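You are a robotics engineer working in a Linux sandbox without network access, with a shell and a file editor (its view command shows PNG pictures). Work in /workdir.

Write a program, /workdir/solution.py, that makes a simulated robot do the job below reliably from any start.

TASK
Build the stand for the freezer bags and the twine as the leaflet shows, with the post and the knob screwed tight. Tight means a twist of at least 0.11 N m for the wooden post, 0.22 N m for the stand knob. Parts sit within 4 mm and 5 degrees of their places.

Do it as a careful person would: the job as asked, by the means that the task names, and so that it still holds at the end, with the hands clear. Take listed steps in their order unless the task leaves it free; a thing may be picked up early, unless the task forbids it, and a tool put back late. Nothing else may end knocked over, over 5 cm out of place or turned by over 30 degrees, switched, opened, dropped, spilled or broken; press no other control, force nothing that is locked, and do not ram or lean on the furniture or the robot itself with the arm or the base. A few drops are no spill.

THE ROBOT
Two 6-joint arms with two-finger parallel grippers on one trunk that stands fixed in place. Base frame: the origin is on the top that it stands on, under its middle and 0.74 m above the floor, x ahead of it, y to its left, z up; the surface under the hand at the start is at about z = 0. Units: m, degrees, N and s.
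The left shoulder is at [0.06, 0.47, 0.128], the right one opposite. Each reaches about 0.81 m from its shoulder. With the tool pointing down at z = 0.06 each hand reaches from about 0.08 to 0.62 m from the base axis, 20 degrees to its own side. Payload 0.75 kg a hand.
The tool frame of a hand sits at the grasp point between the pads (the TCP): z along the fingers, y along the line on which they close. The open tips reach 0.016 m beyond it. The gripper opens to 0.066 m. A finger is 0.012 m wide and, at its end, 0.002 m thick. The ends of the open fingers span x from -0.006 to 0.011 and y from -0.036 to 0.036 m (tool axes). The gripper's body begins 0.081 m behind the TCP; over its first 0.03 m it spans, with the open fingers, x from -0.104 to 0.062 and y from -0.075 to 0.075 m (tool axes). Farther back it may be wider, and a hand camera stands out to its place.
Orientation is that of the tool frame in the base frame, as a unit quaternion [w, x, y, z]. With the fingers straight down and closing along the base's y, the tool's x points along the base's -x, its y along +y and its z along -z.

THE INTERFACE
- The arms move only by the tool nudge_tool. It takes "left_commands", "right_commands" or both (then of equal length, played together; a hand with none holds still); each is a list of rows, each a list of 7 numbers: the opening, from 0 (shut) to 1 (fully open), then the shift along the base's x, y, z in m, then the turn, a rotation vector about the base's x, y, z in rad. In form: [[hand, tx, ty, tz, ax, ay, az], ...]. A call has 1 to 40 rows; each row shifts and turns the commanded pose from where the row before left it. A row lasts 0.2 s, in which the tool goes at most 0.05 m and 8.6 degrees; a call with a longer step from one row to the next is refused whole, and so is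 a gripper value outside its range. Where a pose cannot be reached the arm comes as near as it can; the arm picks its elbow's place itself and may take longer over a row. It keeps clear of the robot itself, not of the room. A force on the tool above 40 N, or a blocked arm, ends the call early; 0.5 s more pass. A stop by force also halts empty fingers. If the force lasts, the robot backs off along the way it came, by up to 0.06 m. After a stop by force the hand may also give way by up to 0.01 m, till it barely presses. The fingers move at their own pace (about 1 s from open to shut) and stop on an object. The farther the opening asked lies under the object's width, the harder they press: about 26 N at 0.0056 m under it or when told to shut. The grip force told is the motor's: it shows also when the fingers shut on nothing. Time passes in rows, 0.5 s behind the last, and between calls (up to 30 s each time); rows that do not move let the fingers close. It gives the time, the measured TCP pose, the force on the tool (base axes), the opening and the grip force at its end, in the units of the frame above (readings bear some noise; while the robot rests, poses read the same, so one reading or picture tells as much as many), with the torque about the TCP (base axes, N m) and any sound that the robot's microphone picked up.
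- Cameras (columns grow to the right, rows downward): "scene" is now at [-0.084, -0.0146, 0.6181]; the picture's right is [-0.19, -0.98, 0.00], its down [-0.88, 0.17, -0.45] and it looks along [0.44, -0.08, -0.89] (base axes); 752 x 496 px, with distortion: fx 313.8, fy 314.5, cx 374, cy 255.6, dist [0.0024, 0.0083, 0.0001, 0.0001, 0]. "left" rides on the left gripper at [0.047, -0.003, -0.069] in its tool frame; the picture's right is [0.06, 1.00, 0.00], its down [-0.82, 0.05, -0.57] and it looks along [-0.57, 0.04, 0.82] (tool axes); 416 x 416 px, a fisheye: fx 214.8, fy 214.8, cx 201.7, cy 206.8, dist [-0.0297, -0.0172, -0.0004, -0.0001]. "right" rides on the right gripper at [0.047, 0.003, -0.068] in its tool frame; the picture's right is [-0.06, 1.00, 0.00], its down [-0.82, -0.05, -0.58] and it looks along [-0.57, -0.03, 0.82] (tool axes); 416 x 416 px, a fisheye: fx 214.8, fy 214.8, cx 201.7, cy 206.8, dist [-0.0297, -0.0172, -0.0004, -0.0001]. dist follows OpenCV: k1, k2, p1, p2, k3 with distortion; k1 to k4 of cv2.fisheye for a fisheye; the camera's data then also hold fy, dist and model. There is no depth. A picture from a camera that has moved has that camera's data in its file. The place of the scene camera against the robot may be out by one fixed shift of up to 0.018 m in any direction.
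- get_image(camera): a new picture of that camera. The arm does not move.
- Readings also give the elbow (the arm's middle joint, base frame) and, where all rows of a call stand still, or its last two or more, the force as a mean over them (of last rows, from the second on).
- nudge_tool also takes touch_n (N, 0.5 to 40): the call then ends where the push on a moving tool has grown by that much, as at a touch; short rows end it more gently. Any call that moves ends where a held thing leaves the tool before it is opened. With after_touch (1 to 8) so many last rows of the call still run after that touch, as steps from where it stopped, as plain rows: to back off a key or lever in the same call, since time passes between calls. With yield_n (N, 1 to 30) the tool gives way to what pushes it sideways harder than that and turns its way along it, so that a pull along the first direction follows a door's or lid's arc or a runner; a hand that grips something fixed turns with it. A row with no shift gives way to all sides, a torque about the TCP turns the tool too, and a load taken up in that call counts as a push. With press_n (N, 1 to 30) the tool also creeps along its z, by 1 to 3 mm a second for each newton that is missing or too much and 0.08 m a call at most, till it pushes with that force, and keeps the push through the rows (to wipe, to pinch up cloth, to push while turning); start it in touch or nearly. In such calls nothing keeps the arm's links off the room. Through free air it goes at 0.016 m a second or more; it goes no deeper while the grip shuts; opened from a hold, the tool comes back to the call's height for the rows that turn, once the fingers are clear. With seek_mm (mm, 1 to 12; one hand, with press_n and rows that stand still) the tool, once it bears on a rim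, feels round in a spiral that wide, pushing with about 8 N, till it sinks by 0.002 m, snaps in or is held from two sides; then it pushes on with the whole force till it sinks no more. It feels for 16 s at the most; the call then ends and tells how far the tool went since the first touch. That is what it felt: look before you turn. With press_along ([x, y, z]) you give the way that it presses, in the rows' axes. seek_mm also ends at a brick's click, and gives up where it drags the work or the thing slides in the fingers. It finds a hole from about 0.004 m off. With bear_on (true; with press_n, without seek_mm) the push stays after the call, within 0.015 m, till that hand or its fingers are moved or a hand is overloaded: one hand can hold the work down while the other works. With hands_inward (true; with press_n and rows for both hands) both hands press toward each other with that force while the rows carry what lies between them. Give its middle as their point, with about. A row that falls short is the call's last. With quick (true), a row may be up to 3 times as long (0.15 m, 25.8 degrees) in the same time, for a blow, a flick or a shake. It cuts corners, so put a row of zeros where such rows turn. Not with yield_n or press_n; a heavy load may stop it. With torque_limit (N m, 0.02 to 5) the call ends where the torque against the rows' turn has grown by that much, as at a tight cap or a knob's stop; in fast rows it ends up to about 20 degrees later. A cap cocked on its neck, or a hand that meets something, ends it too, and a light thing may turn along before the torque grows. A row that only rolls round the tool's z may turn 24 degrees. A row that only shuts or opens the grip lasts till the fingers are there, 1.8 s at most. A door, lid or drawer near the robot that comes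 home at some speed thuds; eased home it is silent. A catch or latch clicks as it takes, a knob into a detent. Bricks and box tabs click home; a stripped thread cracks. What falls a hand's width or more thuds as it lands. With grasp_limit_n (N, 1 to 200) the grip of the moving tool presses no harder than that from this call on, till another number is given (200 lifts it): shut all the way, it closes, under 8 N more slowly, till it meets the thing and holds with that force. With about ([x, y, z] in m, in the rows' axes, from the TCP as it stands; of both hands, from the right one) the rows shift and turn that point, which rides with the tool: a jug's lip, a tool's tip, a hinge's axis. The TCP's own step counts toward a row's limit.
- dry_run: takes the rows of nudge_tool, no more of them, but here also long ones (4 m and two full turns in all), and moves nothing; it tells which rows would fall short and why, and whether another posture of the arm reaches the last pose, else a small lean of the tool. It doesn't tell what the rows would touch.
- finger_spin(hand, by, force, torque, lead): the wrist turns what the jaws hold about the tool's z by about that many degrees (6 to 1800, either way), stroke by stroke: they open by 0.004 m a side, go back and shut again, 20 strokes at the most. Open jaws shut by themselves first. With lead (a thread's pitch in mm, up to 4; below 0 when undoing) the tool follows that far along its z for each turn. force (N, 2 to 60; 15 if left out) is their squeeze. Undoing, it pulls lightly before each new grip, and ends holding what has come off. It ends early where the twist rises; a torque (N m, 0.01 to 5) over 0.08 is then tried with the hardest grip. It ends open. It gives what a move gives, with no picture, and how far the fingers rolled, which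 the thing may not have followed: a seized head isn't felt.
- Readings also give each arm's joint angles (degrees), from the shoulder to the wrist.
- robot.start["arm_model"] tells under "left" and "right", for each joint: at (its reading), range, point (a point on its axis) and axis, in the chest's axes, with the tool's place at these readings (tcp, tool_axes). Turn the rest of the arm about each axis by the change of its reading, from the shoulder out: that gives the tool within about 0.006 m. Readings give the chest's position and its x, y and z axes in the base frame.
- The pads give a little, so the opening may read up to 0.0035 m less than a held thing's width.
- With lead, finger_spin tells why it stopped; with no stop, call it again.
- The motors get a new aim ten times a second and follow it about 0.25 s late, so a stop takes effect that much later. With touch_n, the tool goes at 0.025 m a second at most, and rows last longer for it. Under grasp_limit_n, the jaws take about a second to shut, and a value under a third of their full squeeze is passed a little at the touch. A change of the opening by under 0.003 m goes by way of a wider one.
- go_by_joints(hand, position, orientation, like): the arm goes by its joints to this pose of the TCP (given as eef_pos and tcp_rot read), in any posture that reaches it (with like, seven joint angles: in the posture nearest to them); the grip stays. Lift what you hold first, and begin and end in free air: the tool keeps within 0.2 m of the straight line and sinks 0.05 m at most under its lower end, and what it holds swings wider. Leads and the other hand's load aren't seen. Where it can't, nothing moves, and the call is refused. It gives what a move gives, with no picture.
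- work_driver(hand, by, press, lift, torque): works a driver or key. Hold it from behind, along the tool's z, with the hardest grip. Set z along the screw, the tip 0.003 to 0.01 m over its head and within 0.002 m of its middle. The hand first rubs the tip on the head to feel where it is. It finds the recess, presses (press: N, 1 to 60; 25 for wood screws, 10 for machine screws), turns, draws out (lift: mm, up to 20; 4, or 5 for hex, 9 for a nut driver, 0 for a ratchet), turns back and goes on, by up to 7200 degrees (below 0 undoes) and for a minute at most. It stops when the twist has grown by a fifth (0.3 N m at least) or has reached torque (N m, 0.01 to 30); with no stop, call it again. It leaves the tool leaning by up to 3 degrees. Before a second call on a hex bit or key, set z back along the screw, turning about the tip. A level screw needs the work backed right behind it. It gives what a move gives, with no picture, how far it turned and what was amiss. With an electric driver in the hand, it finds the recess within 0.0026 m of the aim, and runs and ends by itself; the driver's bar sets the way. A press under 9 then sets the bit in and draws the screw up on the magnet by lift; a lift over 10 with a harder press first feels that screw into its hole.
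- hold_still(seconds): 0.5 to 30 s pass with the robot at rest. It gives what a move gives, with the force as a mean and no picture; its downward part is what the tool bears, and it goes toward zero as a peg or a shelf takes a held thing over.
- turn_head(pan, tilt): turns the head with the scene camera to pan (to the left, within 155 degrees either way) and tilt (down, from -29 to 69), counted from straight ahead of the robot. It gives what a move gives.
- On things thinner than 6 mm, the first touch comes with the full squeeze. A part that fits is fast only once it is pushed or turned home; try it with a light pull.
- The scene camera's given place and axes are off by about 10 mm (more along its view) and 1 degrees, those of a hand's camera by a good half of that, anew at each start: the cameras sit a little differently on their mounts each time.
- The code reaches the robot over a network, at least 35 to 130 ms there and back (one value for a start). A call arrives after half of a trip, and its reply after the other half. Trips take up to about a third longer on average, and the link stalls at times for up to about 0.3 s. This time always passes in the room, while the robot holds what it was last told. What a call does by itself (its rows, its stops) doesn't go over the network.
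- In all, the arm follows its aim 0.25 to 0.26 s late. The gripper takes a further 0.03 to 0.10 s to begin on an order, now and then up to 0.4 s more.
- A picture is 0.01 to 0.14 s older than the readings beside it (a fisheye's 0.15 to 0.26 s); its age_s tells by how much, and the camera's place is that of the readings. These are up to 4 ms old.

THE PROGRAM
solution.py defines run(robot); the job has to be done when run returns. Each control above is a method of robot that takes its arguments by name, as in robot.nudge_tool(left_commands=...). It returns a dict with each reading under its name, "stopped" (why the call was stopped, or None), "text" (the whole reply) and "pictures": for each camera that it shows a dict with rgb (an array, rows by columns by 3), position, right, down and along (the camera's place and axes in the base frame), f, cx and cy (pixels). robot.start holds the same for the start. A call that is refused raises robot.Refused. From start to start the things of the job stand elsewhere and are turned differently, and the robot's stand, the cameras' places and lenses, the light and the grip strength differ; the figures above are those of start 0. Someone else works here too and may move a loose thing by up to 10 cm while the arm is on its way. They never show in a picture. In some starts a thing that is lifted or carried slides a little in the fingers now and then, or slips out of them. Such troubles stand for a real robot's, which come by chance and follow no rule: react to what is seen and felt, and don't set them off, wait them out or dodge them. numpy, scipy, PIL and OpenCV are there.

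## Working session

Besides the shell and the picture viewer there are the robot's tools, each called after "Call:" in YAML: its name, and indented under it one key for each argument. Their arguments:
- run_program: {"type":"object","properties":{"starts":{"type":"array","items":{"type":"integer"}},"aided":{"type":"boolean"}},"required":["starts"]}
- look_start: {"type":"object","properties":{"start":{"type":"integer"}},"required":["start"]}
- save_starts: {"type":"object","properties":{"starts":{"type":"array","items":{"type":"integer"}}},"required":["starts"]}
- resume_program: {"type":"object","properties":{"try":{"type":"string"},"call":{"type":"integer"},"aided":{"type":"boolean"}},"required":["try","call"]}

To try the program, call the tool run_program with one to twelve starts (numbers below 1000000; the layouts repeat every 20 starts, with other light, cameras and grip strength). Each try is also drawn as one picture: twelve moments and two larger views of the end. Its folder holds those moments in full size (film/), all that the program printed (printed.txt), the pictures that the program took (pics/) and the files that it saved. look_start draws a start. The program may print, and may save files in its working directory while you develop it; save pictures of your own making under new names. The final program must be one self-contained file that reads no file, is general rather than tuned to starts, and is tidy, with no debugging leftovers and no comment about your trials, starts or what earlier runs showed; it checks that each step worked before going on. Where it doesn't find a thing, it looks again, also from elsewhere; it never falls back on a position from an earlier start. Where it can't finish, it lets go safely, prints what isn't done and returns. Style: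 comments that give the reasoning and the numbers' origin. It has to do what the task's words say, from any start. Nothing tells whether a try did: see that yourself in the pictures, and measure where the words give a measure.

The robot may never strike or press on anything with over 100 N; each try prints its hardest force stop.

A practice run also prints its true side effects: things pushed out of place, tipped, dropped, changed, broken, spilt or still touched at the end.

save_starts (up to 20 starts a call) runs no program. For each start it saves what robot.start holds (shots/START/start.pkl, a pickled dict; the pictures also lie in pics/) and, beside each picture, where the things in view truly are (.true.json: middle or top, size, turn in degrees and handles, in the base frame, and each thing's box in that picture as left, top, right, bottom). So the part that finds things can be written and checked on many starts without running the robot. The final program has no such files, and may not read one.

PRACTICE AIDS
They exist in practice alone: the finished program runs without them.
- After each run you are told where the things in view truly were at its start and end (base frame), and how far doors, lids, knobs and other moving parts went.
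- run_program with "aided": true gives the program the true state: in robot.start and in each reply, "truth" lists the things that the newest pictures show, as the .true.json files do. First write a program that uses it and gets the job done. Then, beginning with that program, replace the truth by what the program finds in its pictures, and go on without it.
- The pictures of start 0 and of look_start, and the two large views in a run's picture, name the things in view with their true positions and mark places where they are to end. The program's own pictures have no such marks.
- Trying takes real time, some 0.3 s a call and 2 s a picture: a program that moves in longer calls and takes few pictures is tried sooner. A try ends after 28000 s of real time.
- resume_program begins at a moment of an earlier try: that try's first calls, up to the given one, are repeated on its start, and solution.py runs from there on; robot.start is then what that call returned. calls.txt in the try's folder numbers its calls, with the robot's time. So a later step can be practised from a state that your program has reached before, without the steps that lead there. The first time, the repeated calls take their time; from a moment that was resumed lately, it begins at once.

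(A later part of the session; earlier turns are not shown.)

Call:
look_start:
  start: 6

```text
t: 0.0
left_eef_pos: [0.3563, 0.3394, 0.3008]
left_tcp_rot: [-0.006, 0.0, 1.0, 0.003]
left_force: [0.8, 0.9, -1.1]
left_wrist_torque: [0.01, -0.01, -0.03]
left_grip_width: 0.0661
left_gripper_force: 0.1
left_joint angles: [23.8, -4.7, 0.0, 81.5, 0.0, 104.1, 23.7]
left_elbow: [0.0919, 0.4561, 0.4318]
right_eef_pos: [0.3471, -0.0619, 0.2239]
right_tcp_rot: [-0.006, -0.002, 1.0, -0.006]
right_force: [-0.4, -0.2, 0.4]
right_wrist_torque: [-0.02, -0.01, 0.02]
right_grip_width: 0.0661
right_gripper_force: 0.0
right_joint angles: [54.8, 32.6, 0.0, 42.9, 0.2, 105.5, 54.5]
right_elbow: [0.182, -0.297, 0.3491]
chest position: [0.0, -0.0, 0.128]
chest axes: [[1.0, 0.0, 0.0], [0.0, 1.0, 0.0], [0.0, 0.0, 1.0]]
head pan, tilt: [6.2, 68.8]
pictures: runs/002_start6/pics/000_scene.png, runs/002_start6/pics/000_right.png, runs/002_start6/pics/000_left.png
```

View /workdir/runs/002_start6/pics/000_scene.png

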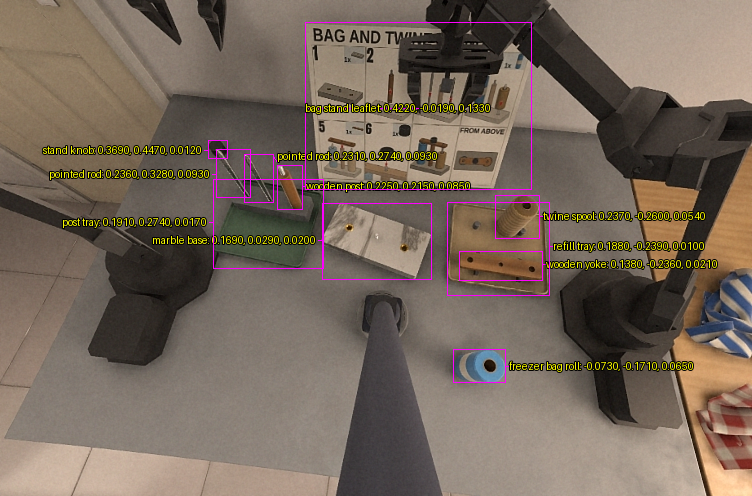

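```bash
cd /workdir; cat > lib.py <<'EOF'
import numpy as np, cv2
def project(p, P):
    P=np.asarray(P,float); d=P-np.asarray(p['position'])
    x=d@np.asarray(p['right']); y=d@np.asarray(p['down']); z=d@np.asarray(p['along'])
    k=p['dist']
    if p['model']=='fisheye':
        r=np.hypot(x,y)+1e-12; th=np.arctan2(r,z); t2=th*th
        td=th*(1+t2*(k[0]+t2*(k[1]+t2*(k[2]+t2*k[3]))))
        u=x/r*td; v=y/r*td
    else:
        a=x/z;b=y/z;r2=a*a+b*b;g=1+r2*(k[0]+r2*(k[1]+r2*k[4]))
        u=a*g+2*k[2]*a*b+k[3]*(r2+2*a*a); v=b*g+k[2]*(r2+2*b*b)+2*k[3]*a*b
    return np.stack([p['cx']+p['f']*u,p['cy']+p['fy']*v],-1)
def warp(p,rgb,o,ex,ey,w,h):
    u,v=np.meshgrid(np.arange(w)-w/2,np.arange(h)-h/2)
    P=np.asarray(o)+u[...,None]*np.asarray(ex)+v[...,None]*np.asarray(ey)
    m=project(p,P).astype(np.float32)
    return cv2.remap(rgb,m[...,0],m[...,1],cv2.INTER_CUBIC)
EOF
python3 -c "
import cv2,pickle,numpy as np
from lib import *
s=pickle.load(open('shots/6/start.pkl','rb'))
p=s['pictures']['right']
cv2.imwrite('v/a.png',cv2.resize(p['rgb'][::-1,::-1,::-1],None,fx=3,fy=3,interpolation=cv2.INTER_CUBIC))
"
```

```text
(no output)
```

View /workdir/v/a.png

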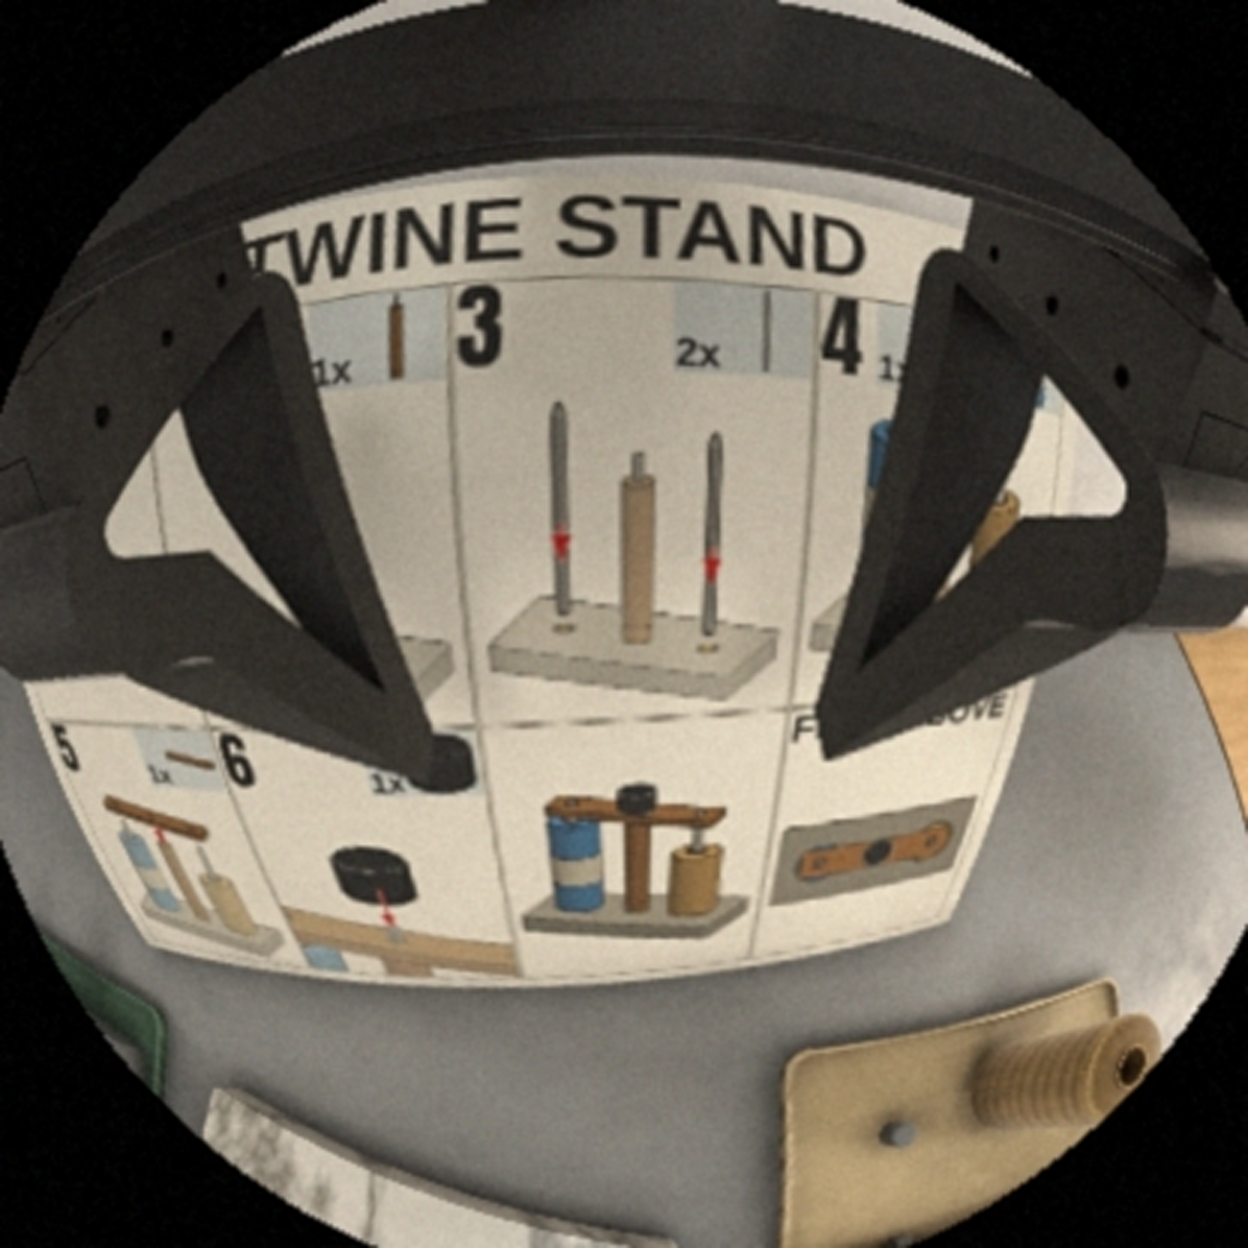

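```bash
cd /workdir; cat > solution.py <<'EOF'
import numpy as np, time, pickle
def run(robot):
    print([a for a in dir(robot) if not a.startswith('_')])
    s=robot.start
    print(s.keys()); print(s.get('truth'))
    def show(r,h='left'):
        print(r['t'],r[h+'_eef_pos'],r[h+'_tcp_rot'],r[h+'_force'],r[h+'_joint angles'],r['stopped'],list(r['pictures']))
    t=time.time()
    r=robot.nudge_tool(left_commands=[[1,0,0,0,0,0,0]]*2)
    print(r['text']); print(r.keys(), time.time()-t)
    for i in range(3):
        show(robot.nudge_tool(left_commands=[[1,0,0,0,0,0,0]]*2))
    for ax in range(3):
      for sg in (1,-1):
        print('axis',ax,sg)
        for i in range(8):
            row=[1,0,0,0,0,0,0]; row[1+ax]=0.001*sg
            show(robot.nudge_tool(left_commands=[row]))
    r=robot.nudge_tool(left_commands=[[1,0,0.02,0.002,0,0,0]]*12,right_commands=[[1,0,-0.03,0.005,0,0,0]]*12)
    print(r['text'])
    t=time.time()
    r=robot.get_image(camera='scene'); print(r['text'],r.keys(),time.time()-t)
    r=robot.turn_head(pan=-5,tilt=40); print(r['text'],r.keys(),list(r['pictures']))
    r=robot.get_image(camera='scene')
    r=robot.dry_run(left_commands=[[1,0,-0.5,0,0,0,0]]); print(r)
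    r=robot.hold_still(seconds=1); print(r['text'])
EOF
```

```text
(no output)
```

Call:
run_program:
  starts: [0]
  aided: true

```text
start 0: the program ran to its end; ended at 46 s after 58 calls; force stops 0; side effects: none; picture: runs/003_start0/film.png
truly, at the start (base frame, m): marble base middle [0.208, -0.012, 0.02], turned -177.0 degrees; pointed rod middle [0.341, 0.272, 0.093], turned -80.0 degrees; pointed rod middle [0.351, 0.219, 0.093], turned -80.0 degrees; freezer bag roll middle [0.209, -0.163, 0.065], turned -21.0 degrees; twine spool middle [0.383, -0.13, 0.05], turned -17.0 degrees; wooden yoke middle [0.273, -0.363, 0.021], turned -96.0 degrees; wooden post middle [0.362, 0.16, 0.085], turned 100.0 degrees; stand knob middle [0.438, -0.03, 0.012], turned 102.0 degrees; post tray middle [0.312, 0.208, 0.017], turned -80.0 degrees; bag stand leaflet middle [0.591, -0.084, 0.133], turned -91.0 degrees; refill tray middle [0.322, -0.368, 0.01], turned -96.0 degrees
truly, at the end (base frame, m): marble base middle [0.208, -0.012, 0.02], turned -177.0 degrees; pointed rod middle [0.341, 0.272, 0.093], turned -80.0 degrees; pointed rod middle [0.351, 0.219, 0.093], turned -80.0 degrees; freezer bag roll middle [0.209, -0.163, 0.065], turned -21.0 degrees; twine spool middle [0.383, -0.13, 0.05], turned -17.0 degrees; wooden yoke middle [0.273, -0.363, 0.021], turned -96.0 degrees; wooden post middle [0.362, 0.16, 0.085], turned 100.0 degrees; stand knob middle [0.438, -0.03, 0.012], turned 102.0 degrees; refill tray middle [0.322, -0.368, 0.01], turned -96.0 degrees; post tray middle [0.312, 0.208, 0.017], turned -80.0 degrees; blue dish cloth middle [0.24, -0.798, 0.019], its own corners [[0.335, -0.859, 0.004], [0.288,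 -0.766, 0.002], [0.203, -0.707, 0.001], [0.199, -0.908, 0.002]], 26% lying open
ize': [0.216, 0.104, 0.04], 'yaw': -177.0, 'tilt': 0, 'foot_top_z': [0.0, 0.04]}, {'name': 'pointed rod', 'centre': [0.341, 0.272, 0.093], 'size': [0.01, 0.01, 0.177], 'yaw': -80.0, 'tilt': 0, 'foot_top_z': [0.004, 0.181]}, {'name': 'pointed rod', 'centre': [0.351, 0.219, 0.093], 'size': [0.01, 0.01, 0.177], 'yaw': -80.0, 'tilt': 0, 'foot_top_z': [0.004, 0.181]}, {'name': 'freezer bag roll', 'centre': [0.209, -0.163, 0.065], 'size': [0.046, 0.046, 0.13], 'yaw': -21.0, 'tilt': 0, 'foot_top_z': [0.0, 0.13]}, {'name': 'twine spool', 'centre': [0.383, -0.13, 0.05], 'size': [0.05, 0.05, 0.1], 'yaw': -17.0, 'tilt': 0, 'foot_top_z': [0.0, 0.1]}, {'name': 'wooden yoke', 'centre': [0.273, -0.363, 0.021], 'size': [0.168, 0.036, 0.01], 'yaw': -96.0, 'tilt': 0, 'foot_top_z': [0.016, 0.026]}, {'name': 'wooden post', 'centre': [0.362, 0.16, 0.085], 'size': [0.024, 0.024, 0.162], 'yaw': 100.0, 'tilt': 0, 'foot_top_z': [0.004, 0.166]}, {'name': 'stand knob', 'centre': [0.438, -0.03, 0.012], 'size': [0.036, 0.036, 0.024], 'yaw': 102.0, 'tilt': 0, 'foot_top_z': [0.0, 0.024]}, {'name': 'refill tray', 'centre': [0.322, -0.368, 0.01], 'size': [0.21, 0.19, 0.02], 'yaw': -96.0, 'tilt': 0, 'foot_top_z': [0.0, 0.02]}, {'name': 'post tray', 'centre': [0.312, 0.208, 0.017], 'size': [0.2, 0.19, 0.034], 'yaw': -80.0, 'tilt': 0, 'foot_top_z': [0.0, 0.034]}, {'name': 'blue dish cloth', 'centre': [0.24, -0.798, 0.019], 'corners': [[0.148, -0.86, 0.012], [0.199, -0.908, 0.002], [0.339, -0.832, 0.001], [0.203, -0.707, 0.001]], 'top_z': 0.069, 'own_corners': [[0.335, -0.859, 0.004], [0.288, -0.766, 0.002], [0.203, -0.707, 0.001], [0.199, -0.908, 0.002]], 'lies_open': 0.26}], 'pictures': {}}
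t: 45.9
left_eef_pos: [0.3148, 0.4021, 0.3096]
left_tcp_rot: [-0.006, 0.003, 1.0, -0.001]
left_force: [3.5, -1.5, 1.0]
left_mean force: [3.62, -1.31, 1.64]
left_wrist_torque: [-0.13, -0.13, -0.03]
left_grip_width: 0.066
left_gripper_force: 0.1
left_joint angles: [14.7, -15.7, 0.0, 91.0, 0.3, 105.5, 14.5]
left_elbow: [0.037, 0.476, 0.4331]
right_eef_pos: [0.342, -0.453, 0.2853]
right_tcp_rot: [-0.01, -0.002, 1.0, 0.001]
right_force: [1.6, 0.1, -0.6]
right_mean force: [2.03, 0.17, -1.48]
right_wrist_torque: [0.09, -0.16, 0.01]
right_grip_width: 0.066
right_gripper_force: 0.0
right_joint angles: [3.3, -13.0, 0.0, 93.1, 0.2, 101.0, 3.1]
right_elbow: [0.051, -0.4712, 0.4339]
chest position: [-0.0001, -0.0001, 0.1281]
chest axes: [[1.0, 0.0, 0.0], [0.0, 1.0, 0.0], [0.0, 0.0, 1.0]]
head pan, tilt: [-5.0, 40.1]
```

```bash
cd /workdir; ls -R runs/003_start0 | head -40; cut -c1-400 runs/003_start0/printed.txt | head -150 | grep -v '^chest\|_elbow\|^head'; head -5 runs/003_start0/calls.txt
```

```text
runs/003_start0:
calls.txt
film
film.png
pics
printed.txt
solution.py

runs/003_start0/film:
00_0s.png
01_5s.png
02_11s.png
03_16s.png
04_21s.png
05_26s.png
06_32s.png
07_37s.png
08_43s.png
09_43s.png
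10_44s.png
11_46s.png

runs/003_start0/pics:
000_left.json
000_left.png
000_right.json
000_right.png
000_scene.json
000_scene.png
062_scene.json
062_scene.png
064_scene.json
064_scene.png
['Refused', 'start']
[{'name': 'marble base', 'centre': [0.208, -0.012, 0.02], 'size': [0.216, 0.104, 0.04], 'yaw': -177.0, 'tilt': 0, 'foot_top_z': [0.0, 0.04]}, {'name': 'pointed rod', 'centre': [0.341, 0.272, 0.093], 'size': [0.01, 0.01, 0.177], 'yaw': -80.0, 'tilt': 0, 'foot_top_z': [0.004, 0.181]}, {'name': 'pointed rod', 'centre': [0.351, 0.219, 0.093], 'size': [0.01, 0.01, 0.177], 'yaw': -80.0, 'tilt': 0, 'foot
t: 1.0
left_eef_pos: [0.3134, 0.1631, 0.2846]
left_tcp_rot: [-0.004, 0.002, 1.0, 0.006]
left_force: [0.5, 0.2, -0.3]
left_mean force: [-0.34, 0.37, -0.56]
left_wrist_torque: [-0.07, 0.05, 0.01]
left_grip_width: 0.066
left_gripper_force: 0.1
left_joint angles: [50.5, 9.7, 0.0, 66.7, -0.1, 104.5, 50.2]
right_eef_pos: [0.3394, -0.0955, 0.2245]
right_tcp_rot: [-0.003, -0.002, 1.0, -0.006]
right_force: [-2.1, -2.9, -2.1]
right_mean force: [-1.43, -1.94, -1.88]
right_wrist_torque: [0.12, -0.07, 0.02]
right_grip_width: 0.066
right_gripper_force: 0.1
right_joint angles: [53.3, 23.3, 0.0, 58.2, -0.1, 99.3, 53.0]
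left joints allow a turn about the tool's z of: [220.0, -120.0]
1.9 [0.3134, 0.1631, 0.2846] [-0.004, 0.002, 1.0, 0.006] [0.4, 0.4, -0.3] [50.5, 9.7, 0.0, 66.7, -0.1, 104.5, 50.2] None []
2.9 [0.3133, 0.1631, 0.2847] [-0.004, 0.002, 1.0, 0.006] [0.1, 0.4, -0.1] [50.5, 9.7, 0.0, 66.7, -0.1, 104.5, 50.2] None []
3.8 [0.3133, 0.1631, 0.2847] [-0.004, 0.002, 1.0, 0.006] [-1.2, 0.7, -0.1] [50.5, 9.7, 0.0, 66.7, -0.1, 104.5, 50.2] None []
axis 0 1
4.6 [0.3134, 0.1631, 0.2847] [-0.004, 0.002, 1.0, 0.006] [-2.1, 2.2, -2.7] [50.5, 9.7, 0.0, 66.7, -0.1, 104.5, 50.2] None []
5.3 [0.3134, 0.1629, 0.2853] [-0.003, 0.002, 1.0, 0.005] [-3.7, 5.2, -3.3] [50.5, 9.7, 0.0, 66.5, -0.1, 104.5, 50.1] None []
6.1 [0.3135, 0.1629, 0.2854] [-0.003, 0.002, 1.0, 0.005] [-4.4, 4.4, -2.5] [50.5, 9.7, 0.0, 66.5, -0.1, 104.5, 50.1] None []
6.8 [0.3146, 0.1625, 0.2855] [-0.003, 0.003, 1.0, 0.004] [-3.2, 4.1, -4.2] [50.4, 9.9, 0.0, 66.2, -0.1, 104.5, 50.0] None []
7.6 [0.3163, 0.1636, 0.2857] [-0.003, 0.003, 1.0, 0.004] [-4.0, 4.5, -4.9] [50.2, 10.0, 0.0, 66.1, -0.1, 104.6, 49.8] None []
8.3 [0.3174, 0.1633, 0.2857] [-0.003, 0.003, 1.0, 0.005] [-4.1, 4.9, -4.6] [50.0, 10.2, 0.0, 65.8, -0.1, 104.7, 49.7] None []
9.1 [0.3175, 0.1633, 0.2858] [-0.003, 0.003, 1.0, 0.005] [-4.2, 4.6, -3.5] [50.0, 10.2, 0.0, 65.7, -0.1, 104.7, 49.7] None []
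9.8 [0.319, 0.1631, 0.2859] [-0.003, 0.003, 1.0, 0.005] [-4.6, 4.1, -3.9] [49.9, 10.4, 0.0, 65.4, -0.1, 104.8, 49.6] None []
axis 0 -1
10.6 [0.3191, 0.1631, 0.286] [-0.003, 0.003, 1.0, 0.005] [-2.5, 3.2, -2.1] [49.9, 10.4, 0.0, 65.4, -0.1, 104.8, 49.6] None []
11.3 [0.3191, 0.163, 0.286] [-0.003, 0.003, 1.0, 0.005] [-1.9, 1.9, -2.0] [49.9, 10.4, 0.0, 65.4, -0.1, 104.8, 49.6] None []
12.1 [0.3191, 0.163, 0.286] [-0.003, 0.002, 1.0, 0.005] [0.1, 0.2, -0.8] [49.9, 10.5, 0.0, 65.4, -0.1, 104.8, 49.6] None []
12.8 [0.3187, 0.1627, 0.286] [-0.003, 0.002, 1.0, 0.005] [1.2, -1.6, 1.5] [50.0, 10.5, 0.0, 65.4, -0.1, 104.8, 49.7] None []
13.6 [0.3186, 0.1627, 0.2859] [-0.003, 0.002, 1.0, 0.005] [0.8, -0.5, 1.3] [50.0, 10.5, 0.0, 65.4, -0.1, 104.8, 49.7] None []
14.3 [0.3168, 0.1622, 0.2836] [-0.004, 0.002, 1.0, 0.008] [3.4, -3.2, 1.3] [50.2, 10.5, 0.0, 65.8, -0.1, 104.8, 49.9] None []
15.1 [0.3165, 0.1622, 0.2819] [-0.006, 0.002, 1.0, 0.009] [4.0, -3.8, 3.0] [50.2, 10.5, 0.0, 66.2, -0.1, 104.6, 49.9] None []
15.9 [0.3161, 0.1623, 0.2814] [-0.007, 0.002, 1.0, 0.01] [4.0, -5.1, 2.5] [50.2, 10.4, 0.0, 66.3, 0.0, 104.6, 49.9] None []
axis 1 1
16.7 [0.3159, 0.1622, 0.2813] [-0.007, 0.002, 1.0, 0.01] [3.8, -4.4, 2.6] [50.3, 10.4, 0.0, 66.4, 0.0, 104.6, 50.0] None []
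17.4 [0.3155, 0.1626, 0.2808] [-0.008, 0.002, 1.0, 0.01] [4.9, -5.5, 3.4] [50.3, 10.4, 0.0, 66.5, 0.0, 104.6, 50.0] None []
18.2 [0.3148, 0.1631, 0.2789] [-0.009, 0.002, 1.0, 0.011] [5.4, -5.9, 4.6] [50.3, 10.3, 0.0, 67.0, 0.0, 104.4, 50.0] None []
18.9 [0.3139, 0.1646, 0.2794] [-0.009, 0.003, 1.0, 0.011] [4.9, -7.3, 3.5] [50.3, 9.9, 0.0, 67.4, 0.0, 104.4, 50.0] None []
19.7 [0.3138, 0.1656, 0.2801] [-0.009, 0.003, 1.0, 0.011] [4.6, -6.0, 3.8] [50.2, 9.7, 0.0, 67.6, 0.0, 104.4, 49.9] None []
20.4 [0.3137, 0.1669, 0.2798] [-0.009, 0.002, 1.0, 0.011] [5.3, -5.8, 3.4] [50.1, 9.5, 0.0, 67.9, 0.0, 104.3, 49.8] None []
21.2 [0.3146, 0.168, 0.2797] [-0.009, 0.002, 1.0, 0.011] [3.8, -6.2, 4.1] [49.9, 9.5, 0.0, 68.0, 0.0, 104.2, 49.6] None []
22.0 [0.3145, 0.1683, 0.2796] [-0.009, 0.002, 1.0, 0.011] [4.3, -6.0, 3.6] [49.9, 9.4, 0.0, 68.1, 0.0, 104.2, 49.6] None []
axis 1 -1
22.7 [0.3144, 0.1684, 0.2797] [-0.009, 0.002, 1.0, 0.011] [4.1, -4.4, 1.3] [49.9, 9.3, 0.0, 68.1, 0.0, 104.2, 49.6] None []
23.5 [0.3144, 0.1684, 0.2798] [-0.009, 0.002, 1.0, 0.011] [3.5, -3.8, 2.2] [49.9, 9.3, 0.0, 68.1, 0.0, 104.2, 49.6] None []
24.2 [0.3144, 0.1684, 0.2799] [-0.009, 0.002, 1.0, 0.011] [1.5, -2.4, -1.0] [49.9, 9.3, 0.0, 68.1, 0.0, 104.2, 49.6] None []
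25.0 [0.3141, 0.1678, 0.28] [-0.009, 0.002, 1.0, 0.011] [-0.8, 1.9, -1.4] [49.9, 9.3, 0.0, 68.1, 0.0, 104.1, 49.7] None []
25.7 [0.3143, 0.1675, 0.2814] [-0.007, 0.002, 1.0, 0.009] [-1.2, 2.8, -3.7] [50.0, 9.3, 0.0, 67.9, 0.0, 104.2, 49.7] None []
26.5 [0.314, 0.1665, 0.283] [-0.006, 0.002, 1.0, 0.008] [-2.4, 2.4, -4.4] [50.1, 9.3, 0.0, 67.6, 0.0, 104.3, 49.8] None []
27.2 [0.3141, 0.1663, 0.2843] [-0.004, 0.002, 1.0, 0.006] [-3.6, 4.1, -5.2] [50.1, 9.3, 0.0, 67.3, 0.0, 104.3, 49.9] None []
28.0 [0.3136, 0.1656, 0.2843] [-0.004, 0.002, 1.0, 0.006] [-3.3, 3.6, -4.2] [50.2, 9.3, 0.0, 67.3, 0.0, 104.3, 50.0] None []
axis 2 1
28.7 [0.3135, 0.1655, 0.2854] [-0.003, 0.002, 1.0, 0.005] [-2.8, 3.9, -3.7] [50.2, 9.3, 0.0, 67.1, 0.0, 104.4, 50.0] None []
29.5 [0.3137, 0.1651, 0.2869] [-0.004, 0.002, 1.0, 0.004] [-4.0, 4.2, -4.2] [50.2, 9.4, 0.0, 66.7, 0.0, 104.6, 50.0] None []
30.2 [0.3134, 0.1654, 0.2872] [-0.005, 0.002, 1.0, 0.005] [-2.9, 4.1, -3.7] [50.3, 9.4, 0.0, 66.6, 0.0, 104.8, 50.0] None []
31.0 [0.3131, 0.1655, 0.2881] [-0.005, 0.002, 1.0, 0.005] [-3.3, 3.8, -5.0] [50.3, 9.4, 0.0, 66.4, 0.0, 105.0, 50.0] None []
31.7 [0.313, 0.1657, 0.29] [-0.004, 0.002, 1.0, 0.004] [-3.9, 4.7, -3.4] [50.3, 9.4, 0.0, 66.0, 0.0, 105.3, 50.0] None []
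32.5 [0.3128, 0.1658, 0.2915] [-0.004, 0.002, 1.0, 0.004] [-4.0, 4.4, -4.0] [50.3, 9.4, 0.0, 65.7, 0.0, 105.6, 50.0] None []
33.2 [0.3135, 0.165, 0.2915] [-0.004, 0.002, 1.0, 0.005] [-4.1, 5.1, -4.6] [50.3, 9.7, 0.0, 65.2, 0.0, 105.8, 50.0] None []
34.0 [0.3136, 0.1649, 0.2926] [-0.004, 0.002, 1.0, 0.004] [-4.3, 4.9, -4.5] [50.3, 9.8, 0.0, 65.0, 0.0, 106.0, 50.0] None []
axis 2 -1
34.7 [0.3136, 0.1649, 0.2927] [-0.004, 0.002, 1.0, 0.004] [-2.3, 3.0, -1.7] [50.3, 9.8, 0.0, 64.9, 0.0, 106.0, 50.0] None []
35.5 [0.3136, 0.1648, 0.2927] [-0.004, 0.002, 1.0, 0.004] [-1.0, 1.0, 0.3] [50.3, 9.8, 0.0, 64.9, 0.0, 106.0, 50.0] None []
36.2 [0.3141, 0.1644, 0.2928] [-0.003, 0.002, 1.0, 0.004] [1.2, -1.2, 2.8] [50.3, 9.8, 0.0, 64.9, 0.0, 105.8, 50.0] None []
37.0 [0.314, 0.1643, 0.29] [-0.003, 0.002, 1.0, 0.005] [2.6, -2.4, 3.4] [50.3, 9.8, 0.0, 65.5, 0.0, 105.5, 50.0] None []
37.7 [0.3142, 0.1642, 0.2889] [-0.004, 0.002, 1.0, 0.005] [2.9, -2.6, 3.4] [50.3, 9.8, 0.0, 65.7, 0.0, 105.2, 50.0] None []
38.5 [0.3143, 0.1639, 0.2876] [-0.003, 0.002, 1.0, 0.005] [1.6, -2.8, 3.2] [50.3, 9.8, 0.0, 65.9, 0.0, 105.0, 50.0] None []
39.2 [0.3143, 0.1639, 0.2875] [-0.004, 0.002, 1.0, 0.005] [1.7, -3.6, 2.6] [50.3, 9.8, 0.0, 66.0, 0.0, 105.0, 50.0] None []
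40.0 [0.3145, 0.1638, 0.2858] [-0.004, 0.002, 1.0, 0.005] [2.0, -3.1, 3.7] [50.3, 9.8, 0.0, 66.3, 0.0, 104.7, 50.0] None []
t: 42.9
left_eef_pos: [0.3152, 0.4016, 0.3097]
left_tcp_rot: [-0.006, 0.002, 1.0, -0.001]
left_force: [4.6, -1.4, 2.6]
left_wrist_torque: [-0.06, -0.17, 0.04]
left_grip_width: 0.066
left_gripper_force: 0.1
left_joint angles: [14.8, -15.7, 0.0, 90.9, 0.3, 105.4, 14.6]
right_eef_pos: [0.3423, -0.4528, 0.285]
right_tcp_rot: [-0.01, -0.002, 1.0, 0.001]
right_force: [2.0, 0.4, -1.9]
right_wrist_torque: [0.06, -0.18, 0.0]
right_grip_width: 0.066
right_gripper_force: 0.0
right_joint angles: [3.3, -12.9, 0.0, 93.1, 0.2, 100.9, 3.2]
left joints allow a turn about the tool's z of: [190.0, -160.0]
right joints allow a turn about the tool's z of: [170.0, -170.0]
taken dict_keys(['stopped', 'text', 'taken', 'truth', 'pictures']) 1.058938980102539
t: 44.3
left_eef_pos: [0.315, 0.402, 0.3097]
left_tcp_rot: [-0.006, 0.003, 1.0, -0.001]
left_force: [2.7, -0.7, 1.8]
left_wrist_torque: [-0.09, -0.15, 0.01]
left_grip_width: 0.066
left_gripper_force: 0.0
left_joint angles: [14.7, -15.7, 0.0, 91.0, 0.3, 105.5, 14.5]
right_eef_pos: [0.3422, -0.4529, 0.2853]
right_tcp_rot: [-0.01, -0.002, 1.0, 0.001]
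right_force: [1.2, 0.0, -1.6]
right_wrist_torque: [0.08, -0.18, 0.01]
right_grip_width: 0.066
right_gripper_force: 0.2
right_joint angles: [3.3, -12.9, 0.0, 93.1, 0.2, 101.0, 3.1]
{'stopped': None, 'text': 'left hand would fall short: row 1 (row 1: joint 5 at its end (1 is at the shoulder); short by 0.174 m and 0.0 degrees; no clear posture reaches the last pose from here)', 'left hand would fall short': 'row 1 (row 1: joint 5 at its end (1 is at the shoulder); short by 0.174 m and 0.0 degrees; no clear posture reaches the last pose from here)', 'truth': [{'name': 'marble b
t: 45.9
left_eef_pos: [0.3148, 0.4021, 0.3096]
left_tcp_rot: [-0.006, 0.003, 1.0, -0.001]
left_force: [3.5, -1.5, 1.0]
left_mean force: [3.62, -1.31, 1.64]
left_wrist_torque: [-0.13, -0.13, -0.03]
left_grip_width: 0.066
left_gripper_force: 0.1
left_joint angles: [14.7, -15.7, 0.0, 91.0, 0.3, 105.5, 14.5]
right_eef_pos: [0.342, -0.453, 0.2853]
right_tcp_rot: [-0.01, -0.002, 1.0, 0.001]
right_force: [1.6, 0.1, -0.6]
right_mean force: [2.03, 0.17, -1.48]
right_wrist_torque: [0.09, -0.16, 0.01]
right_grip_width: 0.066
right_gripper_force: 0.0
right_joint angles: [3.3, -13.0, 0.0, 93.1, 0.2, 101.0, 3.1]
1 1.0 s nudge_tool
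2 1.9 s nudge_tool
3 2.9 s nudge_tool
4 3.8 s nudge_tool
5 4.6 s nudge_tool
```

```bash
cd /workdir; python3 -c "
import cv2
a=cv2.imread('runs/003_start0/pics/064_scene.png')
cv2.imwrite('v/a.png',cv2.resize(a[110:400,180:580],None,fx=4,fy=4,interpolation=cv2.INTER_CUBIC))
"
```

```text
(no output)
```

View /workdir/v/a.png

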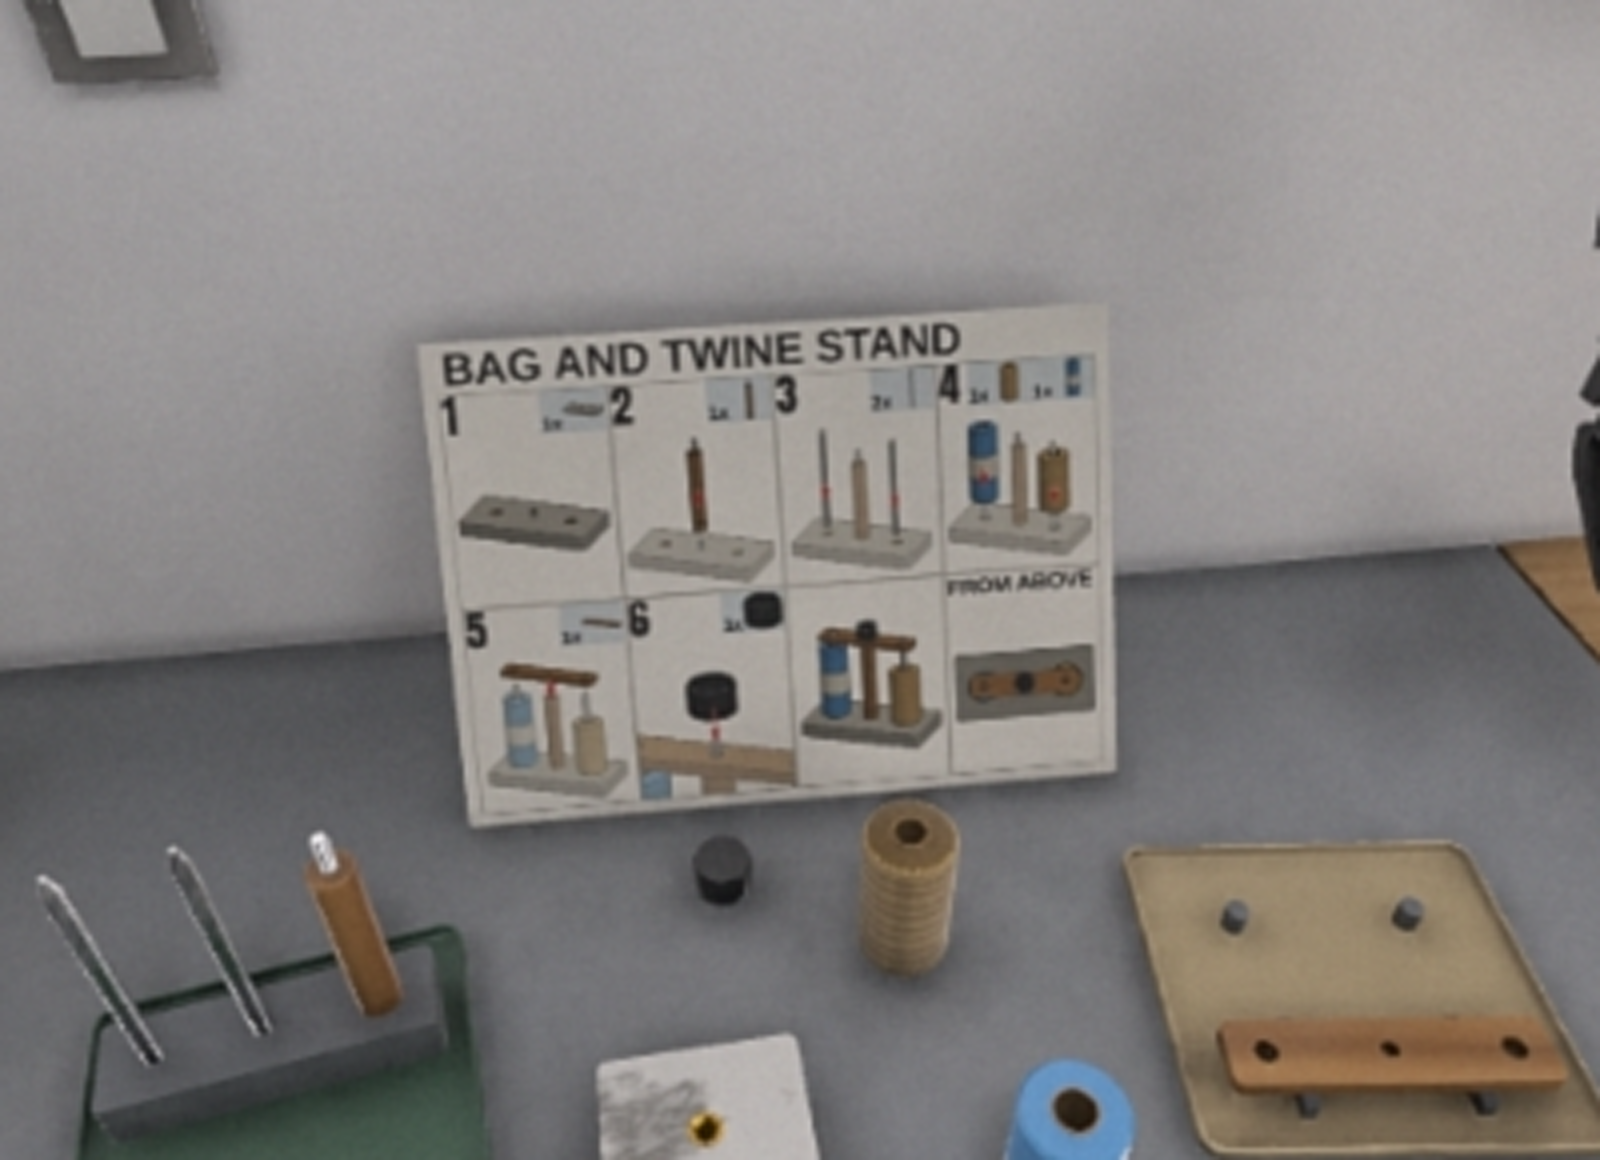

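View /workdir/runs/003_start0/film.png

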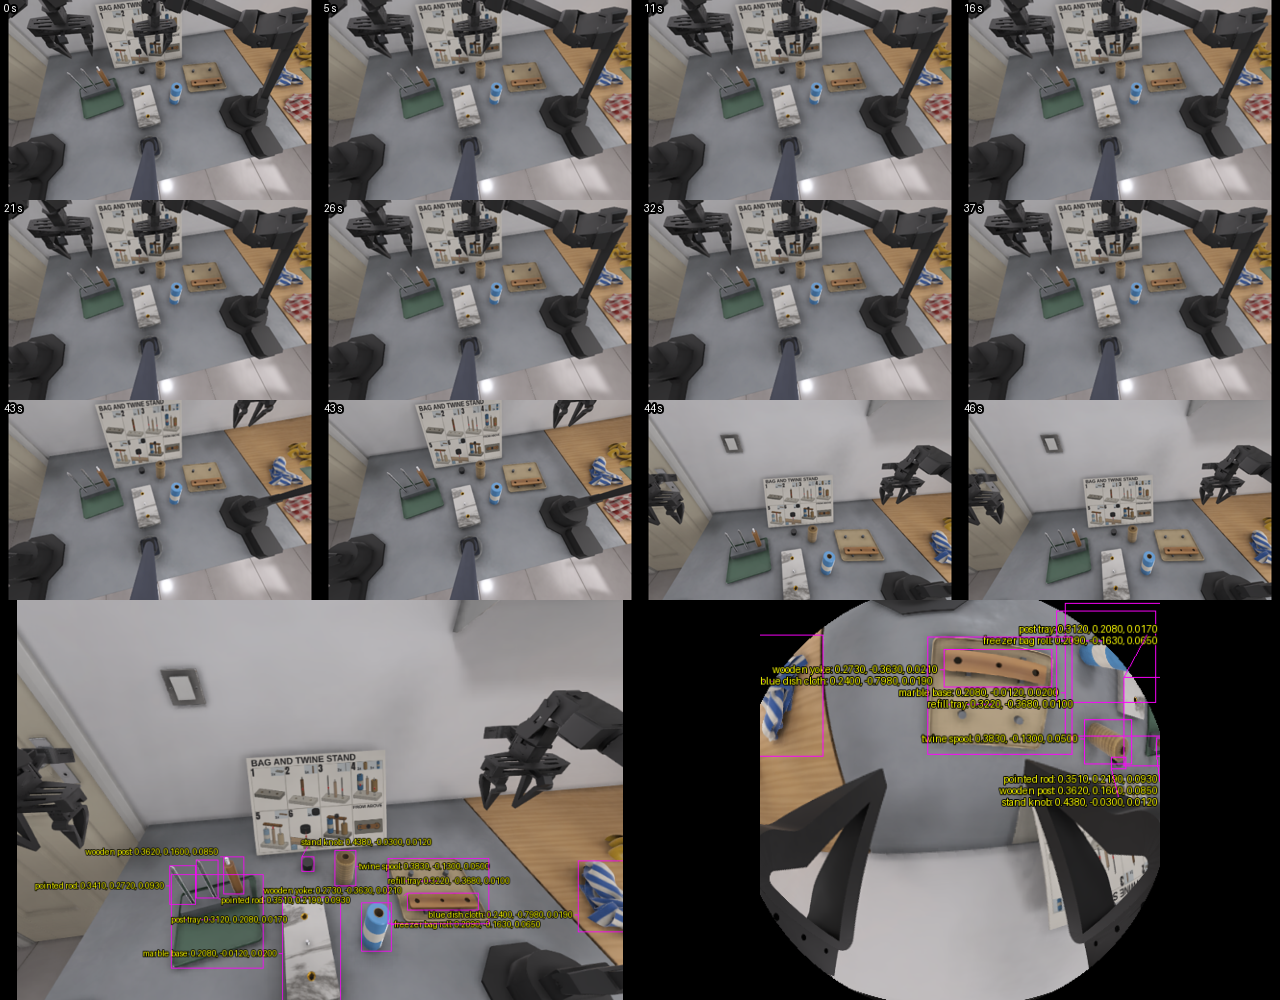

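```bash
cd /workdir
cat > core0.py <<'EOF'
import numpy as np, cv2, pickle, time
from scipy.spatial.transform import Rotation as Rot
X,Y,Z=np.eye(3)
SHOULDER={'left':np.array([0.06,0.47,0.128]),'right':np.array([0.06,-0.47,0.128])}
UPPER=np.hypot(0.3,0.05955); CRANK=np.arctan2(0.05955,0.3); FORE=0.3; HAND=0.1997
LOW=np.radians([-175,-104,2,-175,-105,-175]); HIGH=np.radians([175,70,178,175,126,175])
def rot(v): return cv2.Rodrigues(np.asarray(v,float))[0]
def rotvec(R): return Rot.from_matrix(R).as_rotvec()
def unit(v): v=np.asarray(v,float); return v/np.linalg.norm(v,axis=-1,keepdims=True)
def fk(side,q):
    W=rot(Z*q[0]); a=q[1]+CRANK; F=W@rot(Y*(q[1]+q[2]))
    R=F@rot(Z*q[3])@rot(Y*q[4])@rot(Z*q[5])
    return SHOULDER[side]+W@np.array([np.sin(a),0,np.cos(a)])*UPPER+F[:,2]*FORE+R[:,2]*HAND,R
def ik(side,p,R):
    w=p-HAND*R[:,2]-SHOULDER[side]; d=np.linalg.norm(w)
    if d>UPPER+FORE-1e-4: return None
    q0=np.arctan2(w[1],w[0])
    bend=np.arccos((d*d-UPPER**2-FORE**2)/(2*UPPER*FORE))
    q1=np.arctan2(np.hypot(w[0],w[1]),w[2])-np.arctan2(FORE*np.sin(bend),UPPER+FORE*np.cos(bend))-CRANK
    q2=bend+CRANK
    M=(rot(Z*q0)@rot(Y*(q1+q2))).T@R
    return np.array([q0,q1,q2,np.arctan2(M[1,2],M[0,2]),np.arccos(np.clip(M[2,2],-1,1)),np.arctan2(M[2,1],-M[2,0])])
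DOWN=np.diag([-1.,1,-1])
def orient(az,lean,roll):
    """tool leaning by lean (tip toward azimuth az), rolled about its z; degrees"""
    return rot(Z*np.radians(az))@rot(-Y*np.radians(lean))@DOWN@rot(Z*np.radians(roll))
def azim(side,p):
    d=np.asarray(p)[:2]-SHOULDER[side][:2]; return np.degrees(np.arctan2(d[1],d[0]))
class Bot:
    def __init__(s,robot):
        s.robot=robot; s.r=robot.start; s.log=[]
        if 'left_eef_pos' not in s.r: s.r=robot.hold_still(seconds=0.5)
        s.left=Arm(s,'left'); s.right=Arm(s,'right')
    def call(s,name,**kw):
        r=getattr(s.robot,name)(**kw)
        if 'left_eef_pos' in r: s.r=r
        if r.get('stopped'): print('   stopped:',r['stopped'])
        for k in r:
            if 'sound' in k or 'heard' in k: print('   ',k,r[k])
        return r
    def pic(s,cam,tag=''):
        r=s.call('get_image',camera=cam); p=r['pictures'][cam]
        s.log.append(dict(cam=cam,tag=tag,pic=p,r={k:v for k,v in s.r.items() if k not in('pictures','text')},truth=r.get('truth')))
        return p
    def truth(s,name): return [t for t in s.r['truth'] if name in t['name']]
    def save(s): pickle.dump(s.log,open('log.pkl','wb'))
class Arm:
    def __init__(s,bot,side):
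        s.bot=bot; s.side=side; s.grip=1.0 if s.width>0.06 else 0.0; s.sync()
    def sync(s): s.cp,s.cR=s.p,s.R
    @property
    def p(s): return np.array(s.bot.r[s.side+'_eef_pos'])
    @property
    def R(s): return Rot.from_quat(np.roll(s.bot.r[s.side+'_tcp_rot'],-1)).as_matrix()
    @property
    def width(s): return s.bot.r[s.side+'_grip_width']
    @property
    def force(s): return np.array(s.bot.r[s.side+'_force'])
    def rows(s,poses,**kw):
        for i in range(0,len(poses),40):
            rows=[]
            for p,R in poses[i:i+40]:
                rows.append([float(s.grip),*map(float,p-s.cp),*map(float,rotvec(R@s.cR.T))]); s.cp,s.cR=p,R
            r=s.bot.call('nudge_tool',**{s.side+'_commands':rows},**kw)
            if r['stopped'] or 'press_n' in kw or 'yield_n' in kw: s.sync()
            if r['stopped']: break
        return r
    def move(s,p,R=None,step=0.03,rest=0,**kw):
        p=np.array(p,float); R=s.cR if R is None else R
        a,b=ik(s.side,s.cp,s.cR),ik(s.side,p,R)
        assert b is not None and (b>LOW).all() and (b<HIGH).all(),(p,b)
        n=int(max(np.linalg.norm(p-s.cp)/step,0))+1
        while True:
            ts=np.linspace(0,1,n+1); Rs=[fk(s.side,a+(b-a)*t)[1] for t in ts]
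            if max(np.linalg.norm(rotvec(A@B.T)) for A,B in zip(Rs,Rs[1:]))<0.14: break
            n+=1
        return s.rows([(s.cp+(p-s.cp)*t,Q) for t,Q in zip(ts[1:],Rs[1:])]+[(p,R)]*rest,**kw)
    def jaws(s,g,**kw):
        s.grip=g; return s.rows([(s.cp,s.cR)]*2,**kw)
np.set_printoptions(precision=4,suppress=True,linewidth=160)
EOF
cat > e.py <<'EOF'
def run(robot):
    b=Bot(robot); L,R=b.left,b.right
    try:
        T={n:np.array(b.truth(n)[0]['centre']) for n in ['marble','wooden post','yoke','knob','spool','roll','rod']}
        B=T['marble']*[1,1,0]
        R.move([0.3,-0.4,0.28])
        for A,home in ((L,[0.25,0.42,0.28]),(R,[0.3,-0.4,0.28])):
            az=azim(A.side,B)
            A.move(B+Z*0.24,orient(az,0,0))
            for z,lean,roll in [(0.16,0,-160),(0.16,0,-120),(0.16,0,-80),(0.16,0,-40),(0.16,0,0),(0.16,0,40),(0.16,0,80),(0.16,0,120),(0.16,0,160),(0.16,20,160),(0.16,40,160),(0.16,60,160),(0.24,30,160),(0.24,0,160),(0.16,0,160),(0.16,0,80),(0.16,0,0)]:
                A.move(B+Z*z,orient(az,lean,roll),rest=2); b.pic(A.side,f'{z} {lean} {roll}')
                q=np.radians(np.delete(b.r[A.side+'_joint angles'],2))*([-1,1,1,-1,1,-1] if A is L else 1)
                print(A.side,z,lean,roll,(A.p-A.cp)*1e3,np.degrees(rotvec(A.R@A.cR.T)).round(2),np.degrees(ik(A.side,A.p,A.R)-q).round(2),np.degrees(ik(A.side,A.p,A.R)-ik(A.side,A.cp,A.cR)).round(2))
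            if A is L:
                A.move(B+Z*0.07,orient(az,0,0),rest=2); b.pic(A.side,'base close')
                A.move(B+Z*0.06+X*0.06,orient(az,0,0),rest=2); b.pic(A.side,'socket close')
                A.move(B+Z*0.24)
                A.move(T['wooden post']*[1,1,0]+Z*0.24,DOWN)
                A.move(T['wooden post']*[1,1,0]+Z*0.17,DOWN,rest=2); b.pic(A.side,'post close')
                A.move(T['wooden post']*[1,1,0]+Z*0.24,DOWN)
                A.move(T['rod']*[1,1,0]+Z*0.21,DOWN,rest=2); b.pic(A.side,'rod close')
            else:
                for n,z in (('roll',0.16),('spool',0.13),('yoke',0.07)):
                    A.move(T[n]*[1,1,0]+Z*0.22,DOWN)
                    A.move(T[n]*[1,1,0]+Z*z,DOWN,rest=2); b.pic(A.side,n)
                    A.move(T[n]*[1,1,0]+Z*0.22,DOWN)
            A.move(home,DOWN)
    finally: b.save()
EOF
cat core0.py e.py > solution.py
```

```text
(no output)
```

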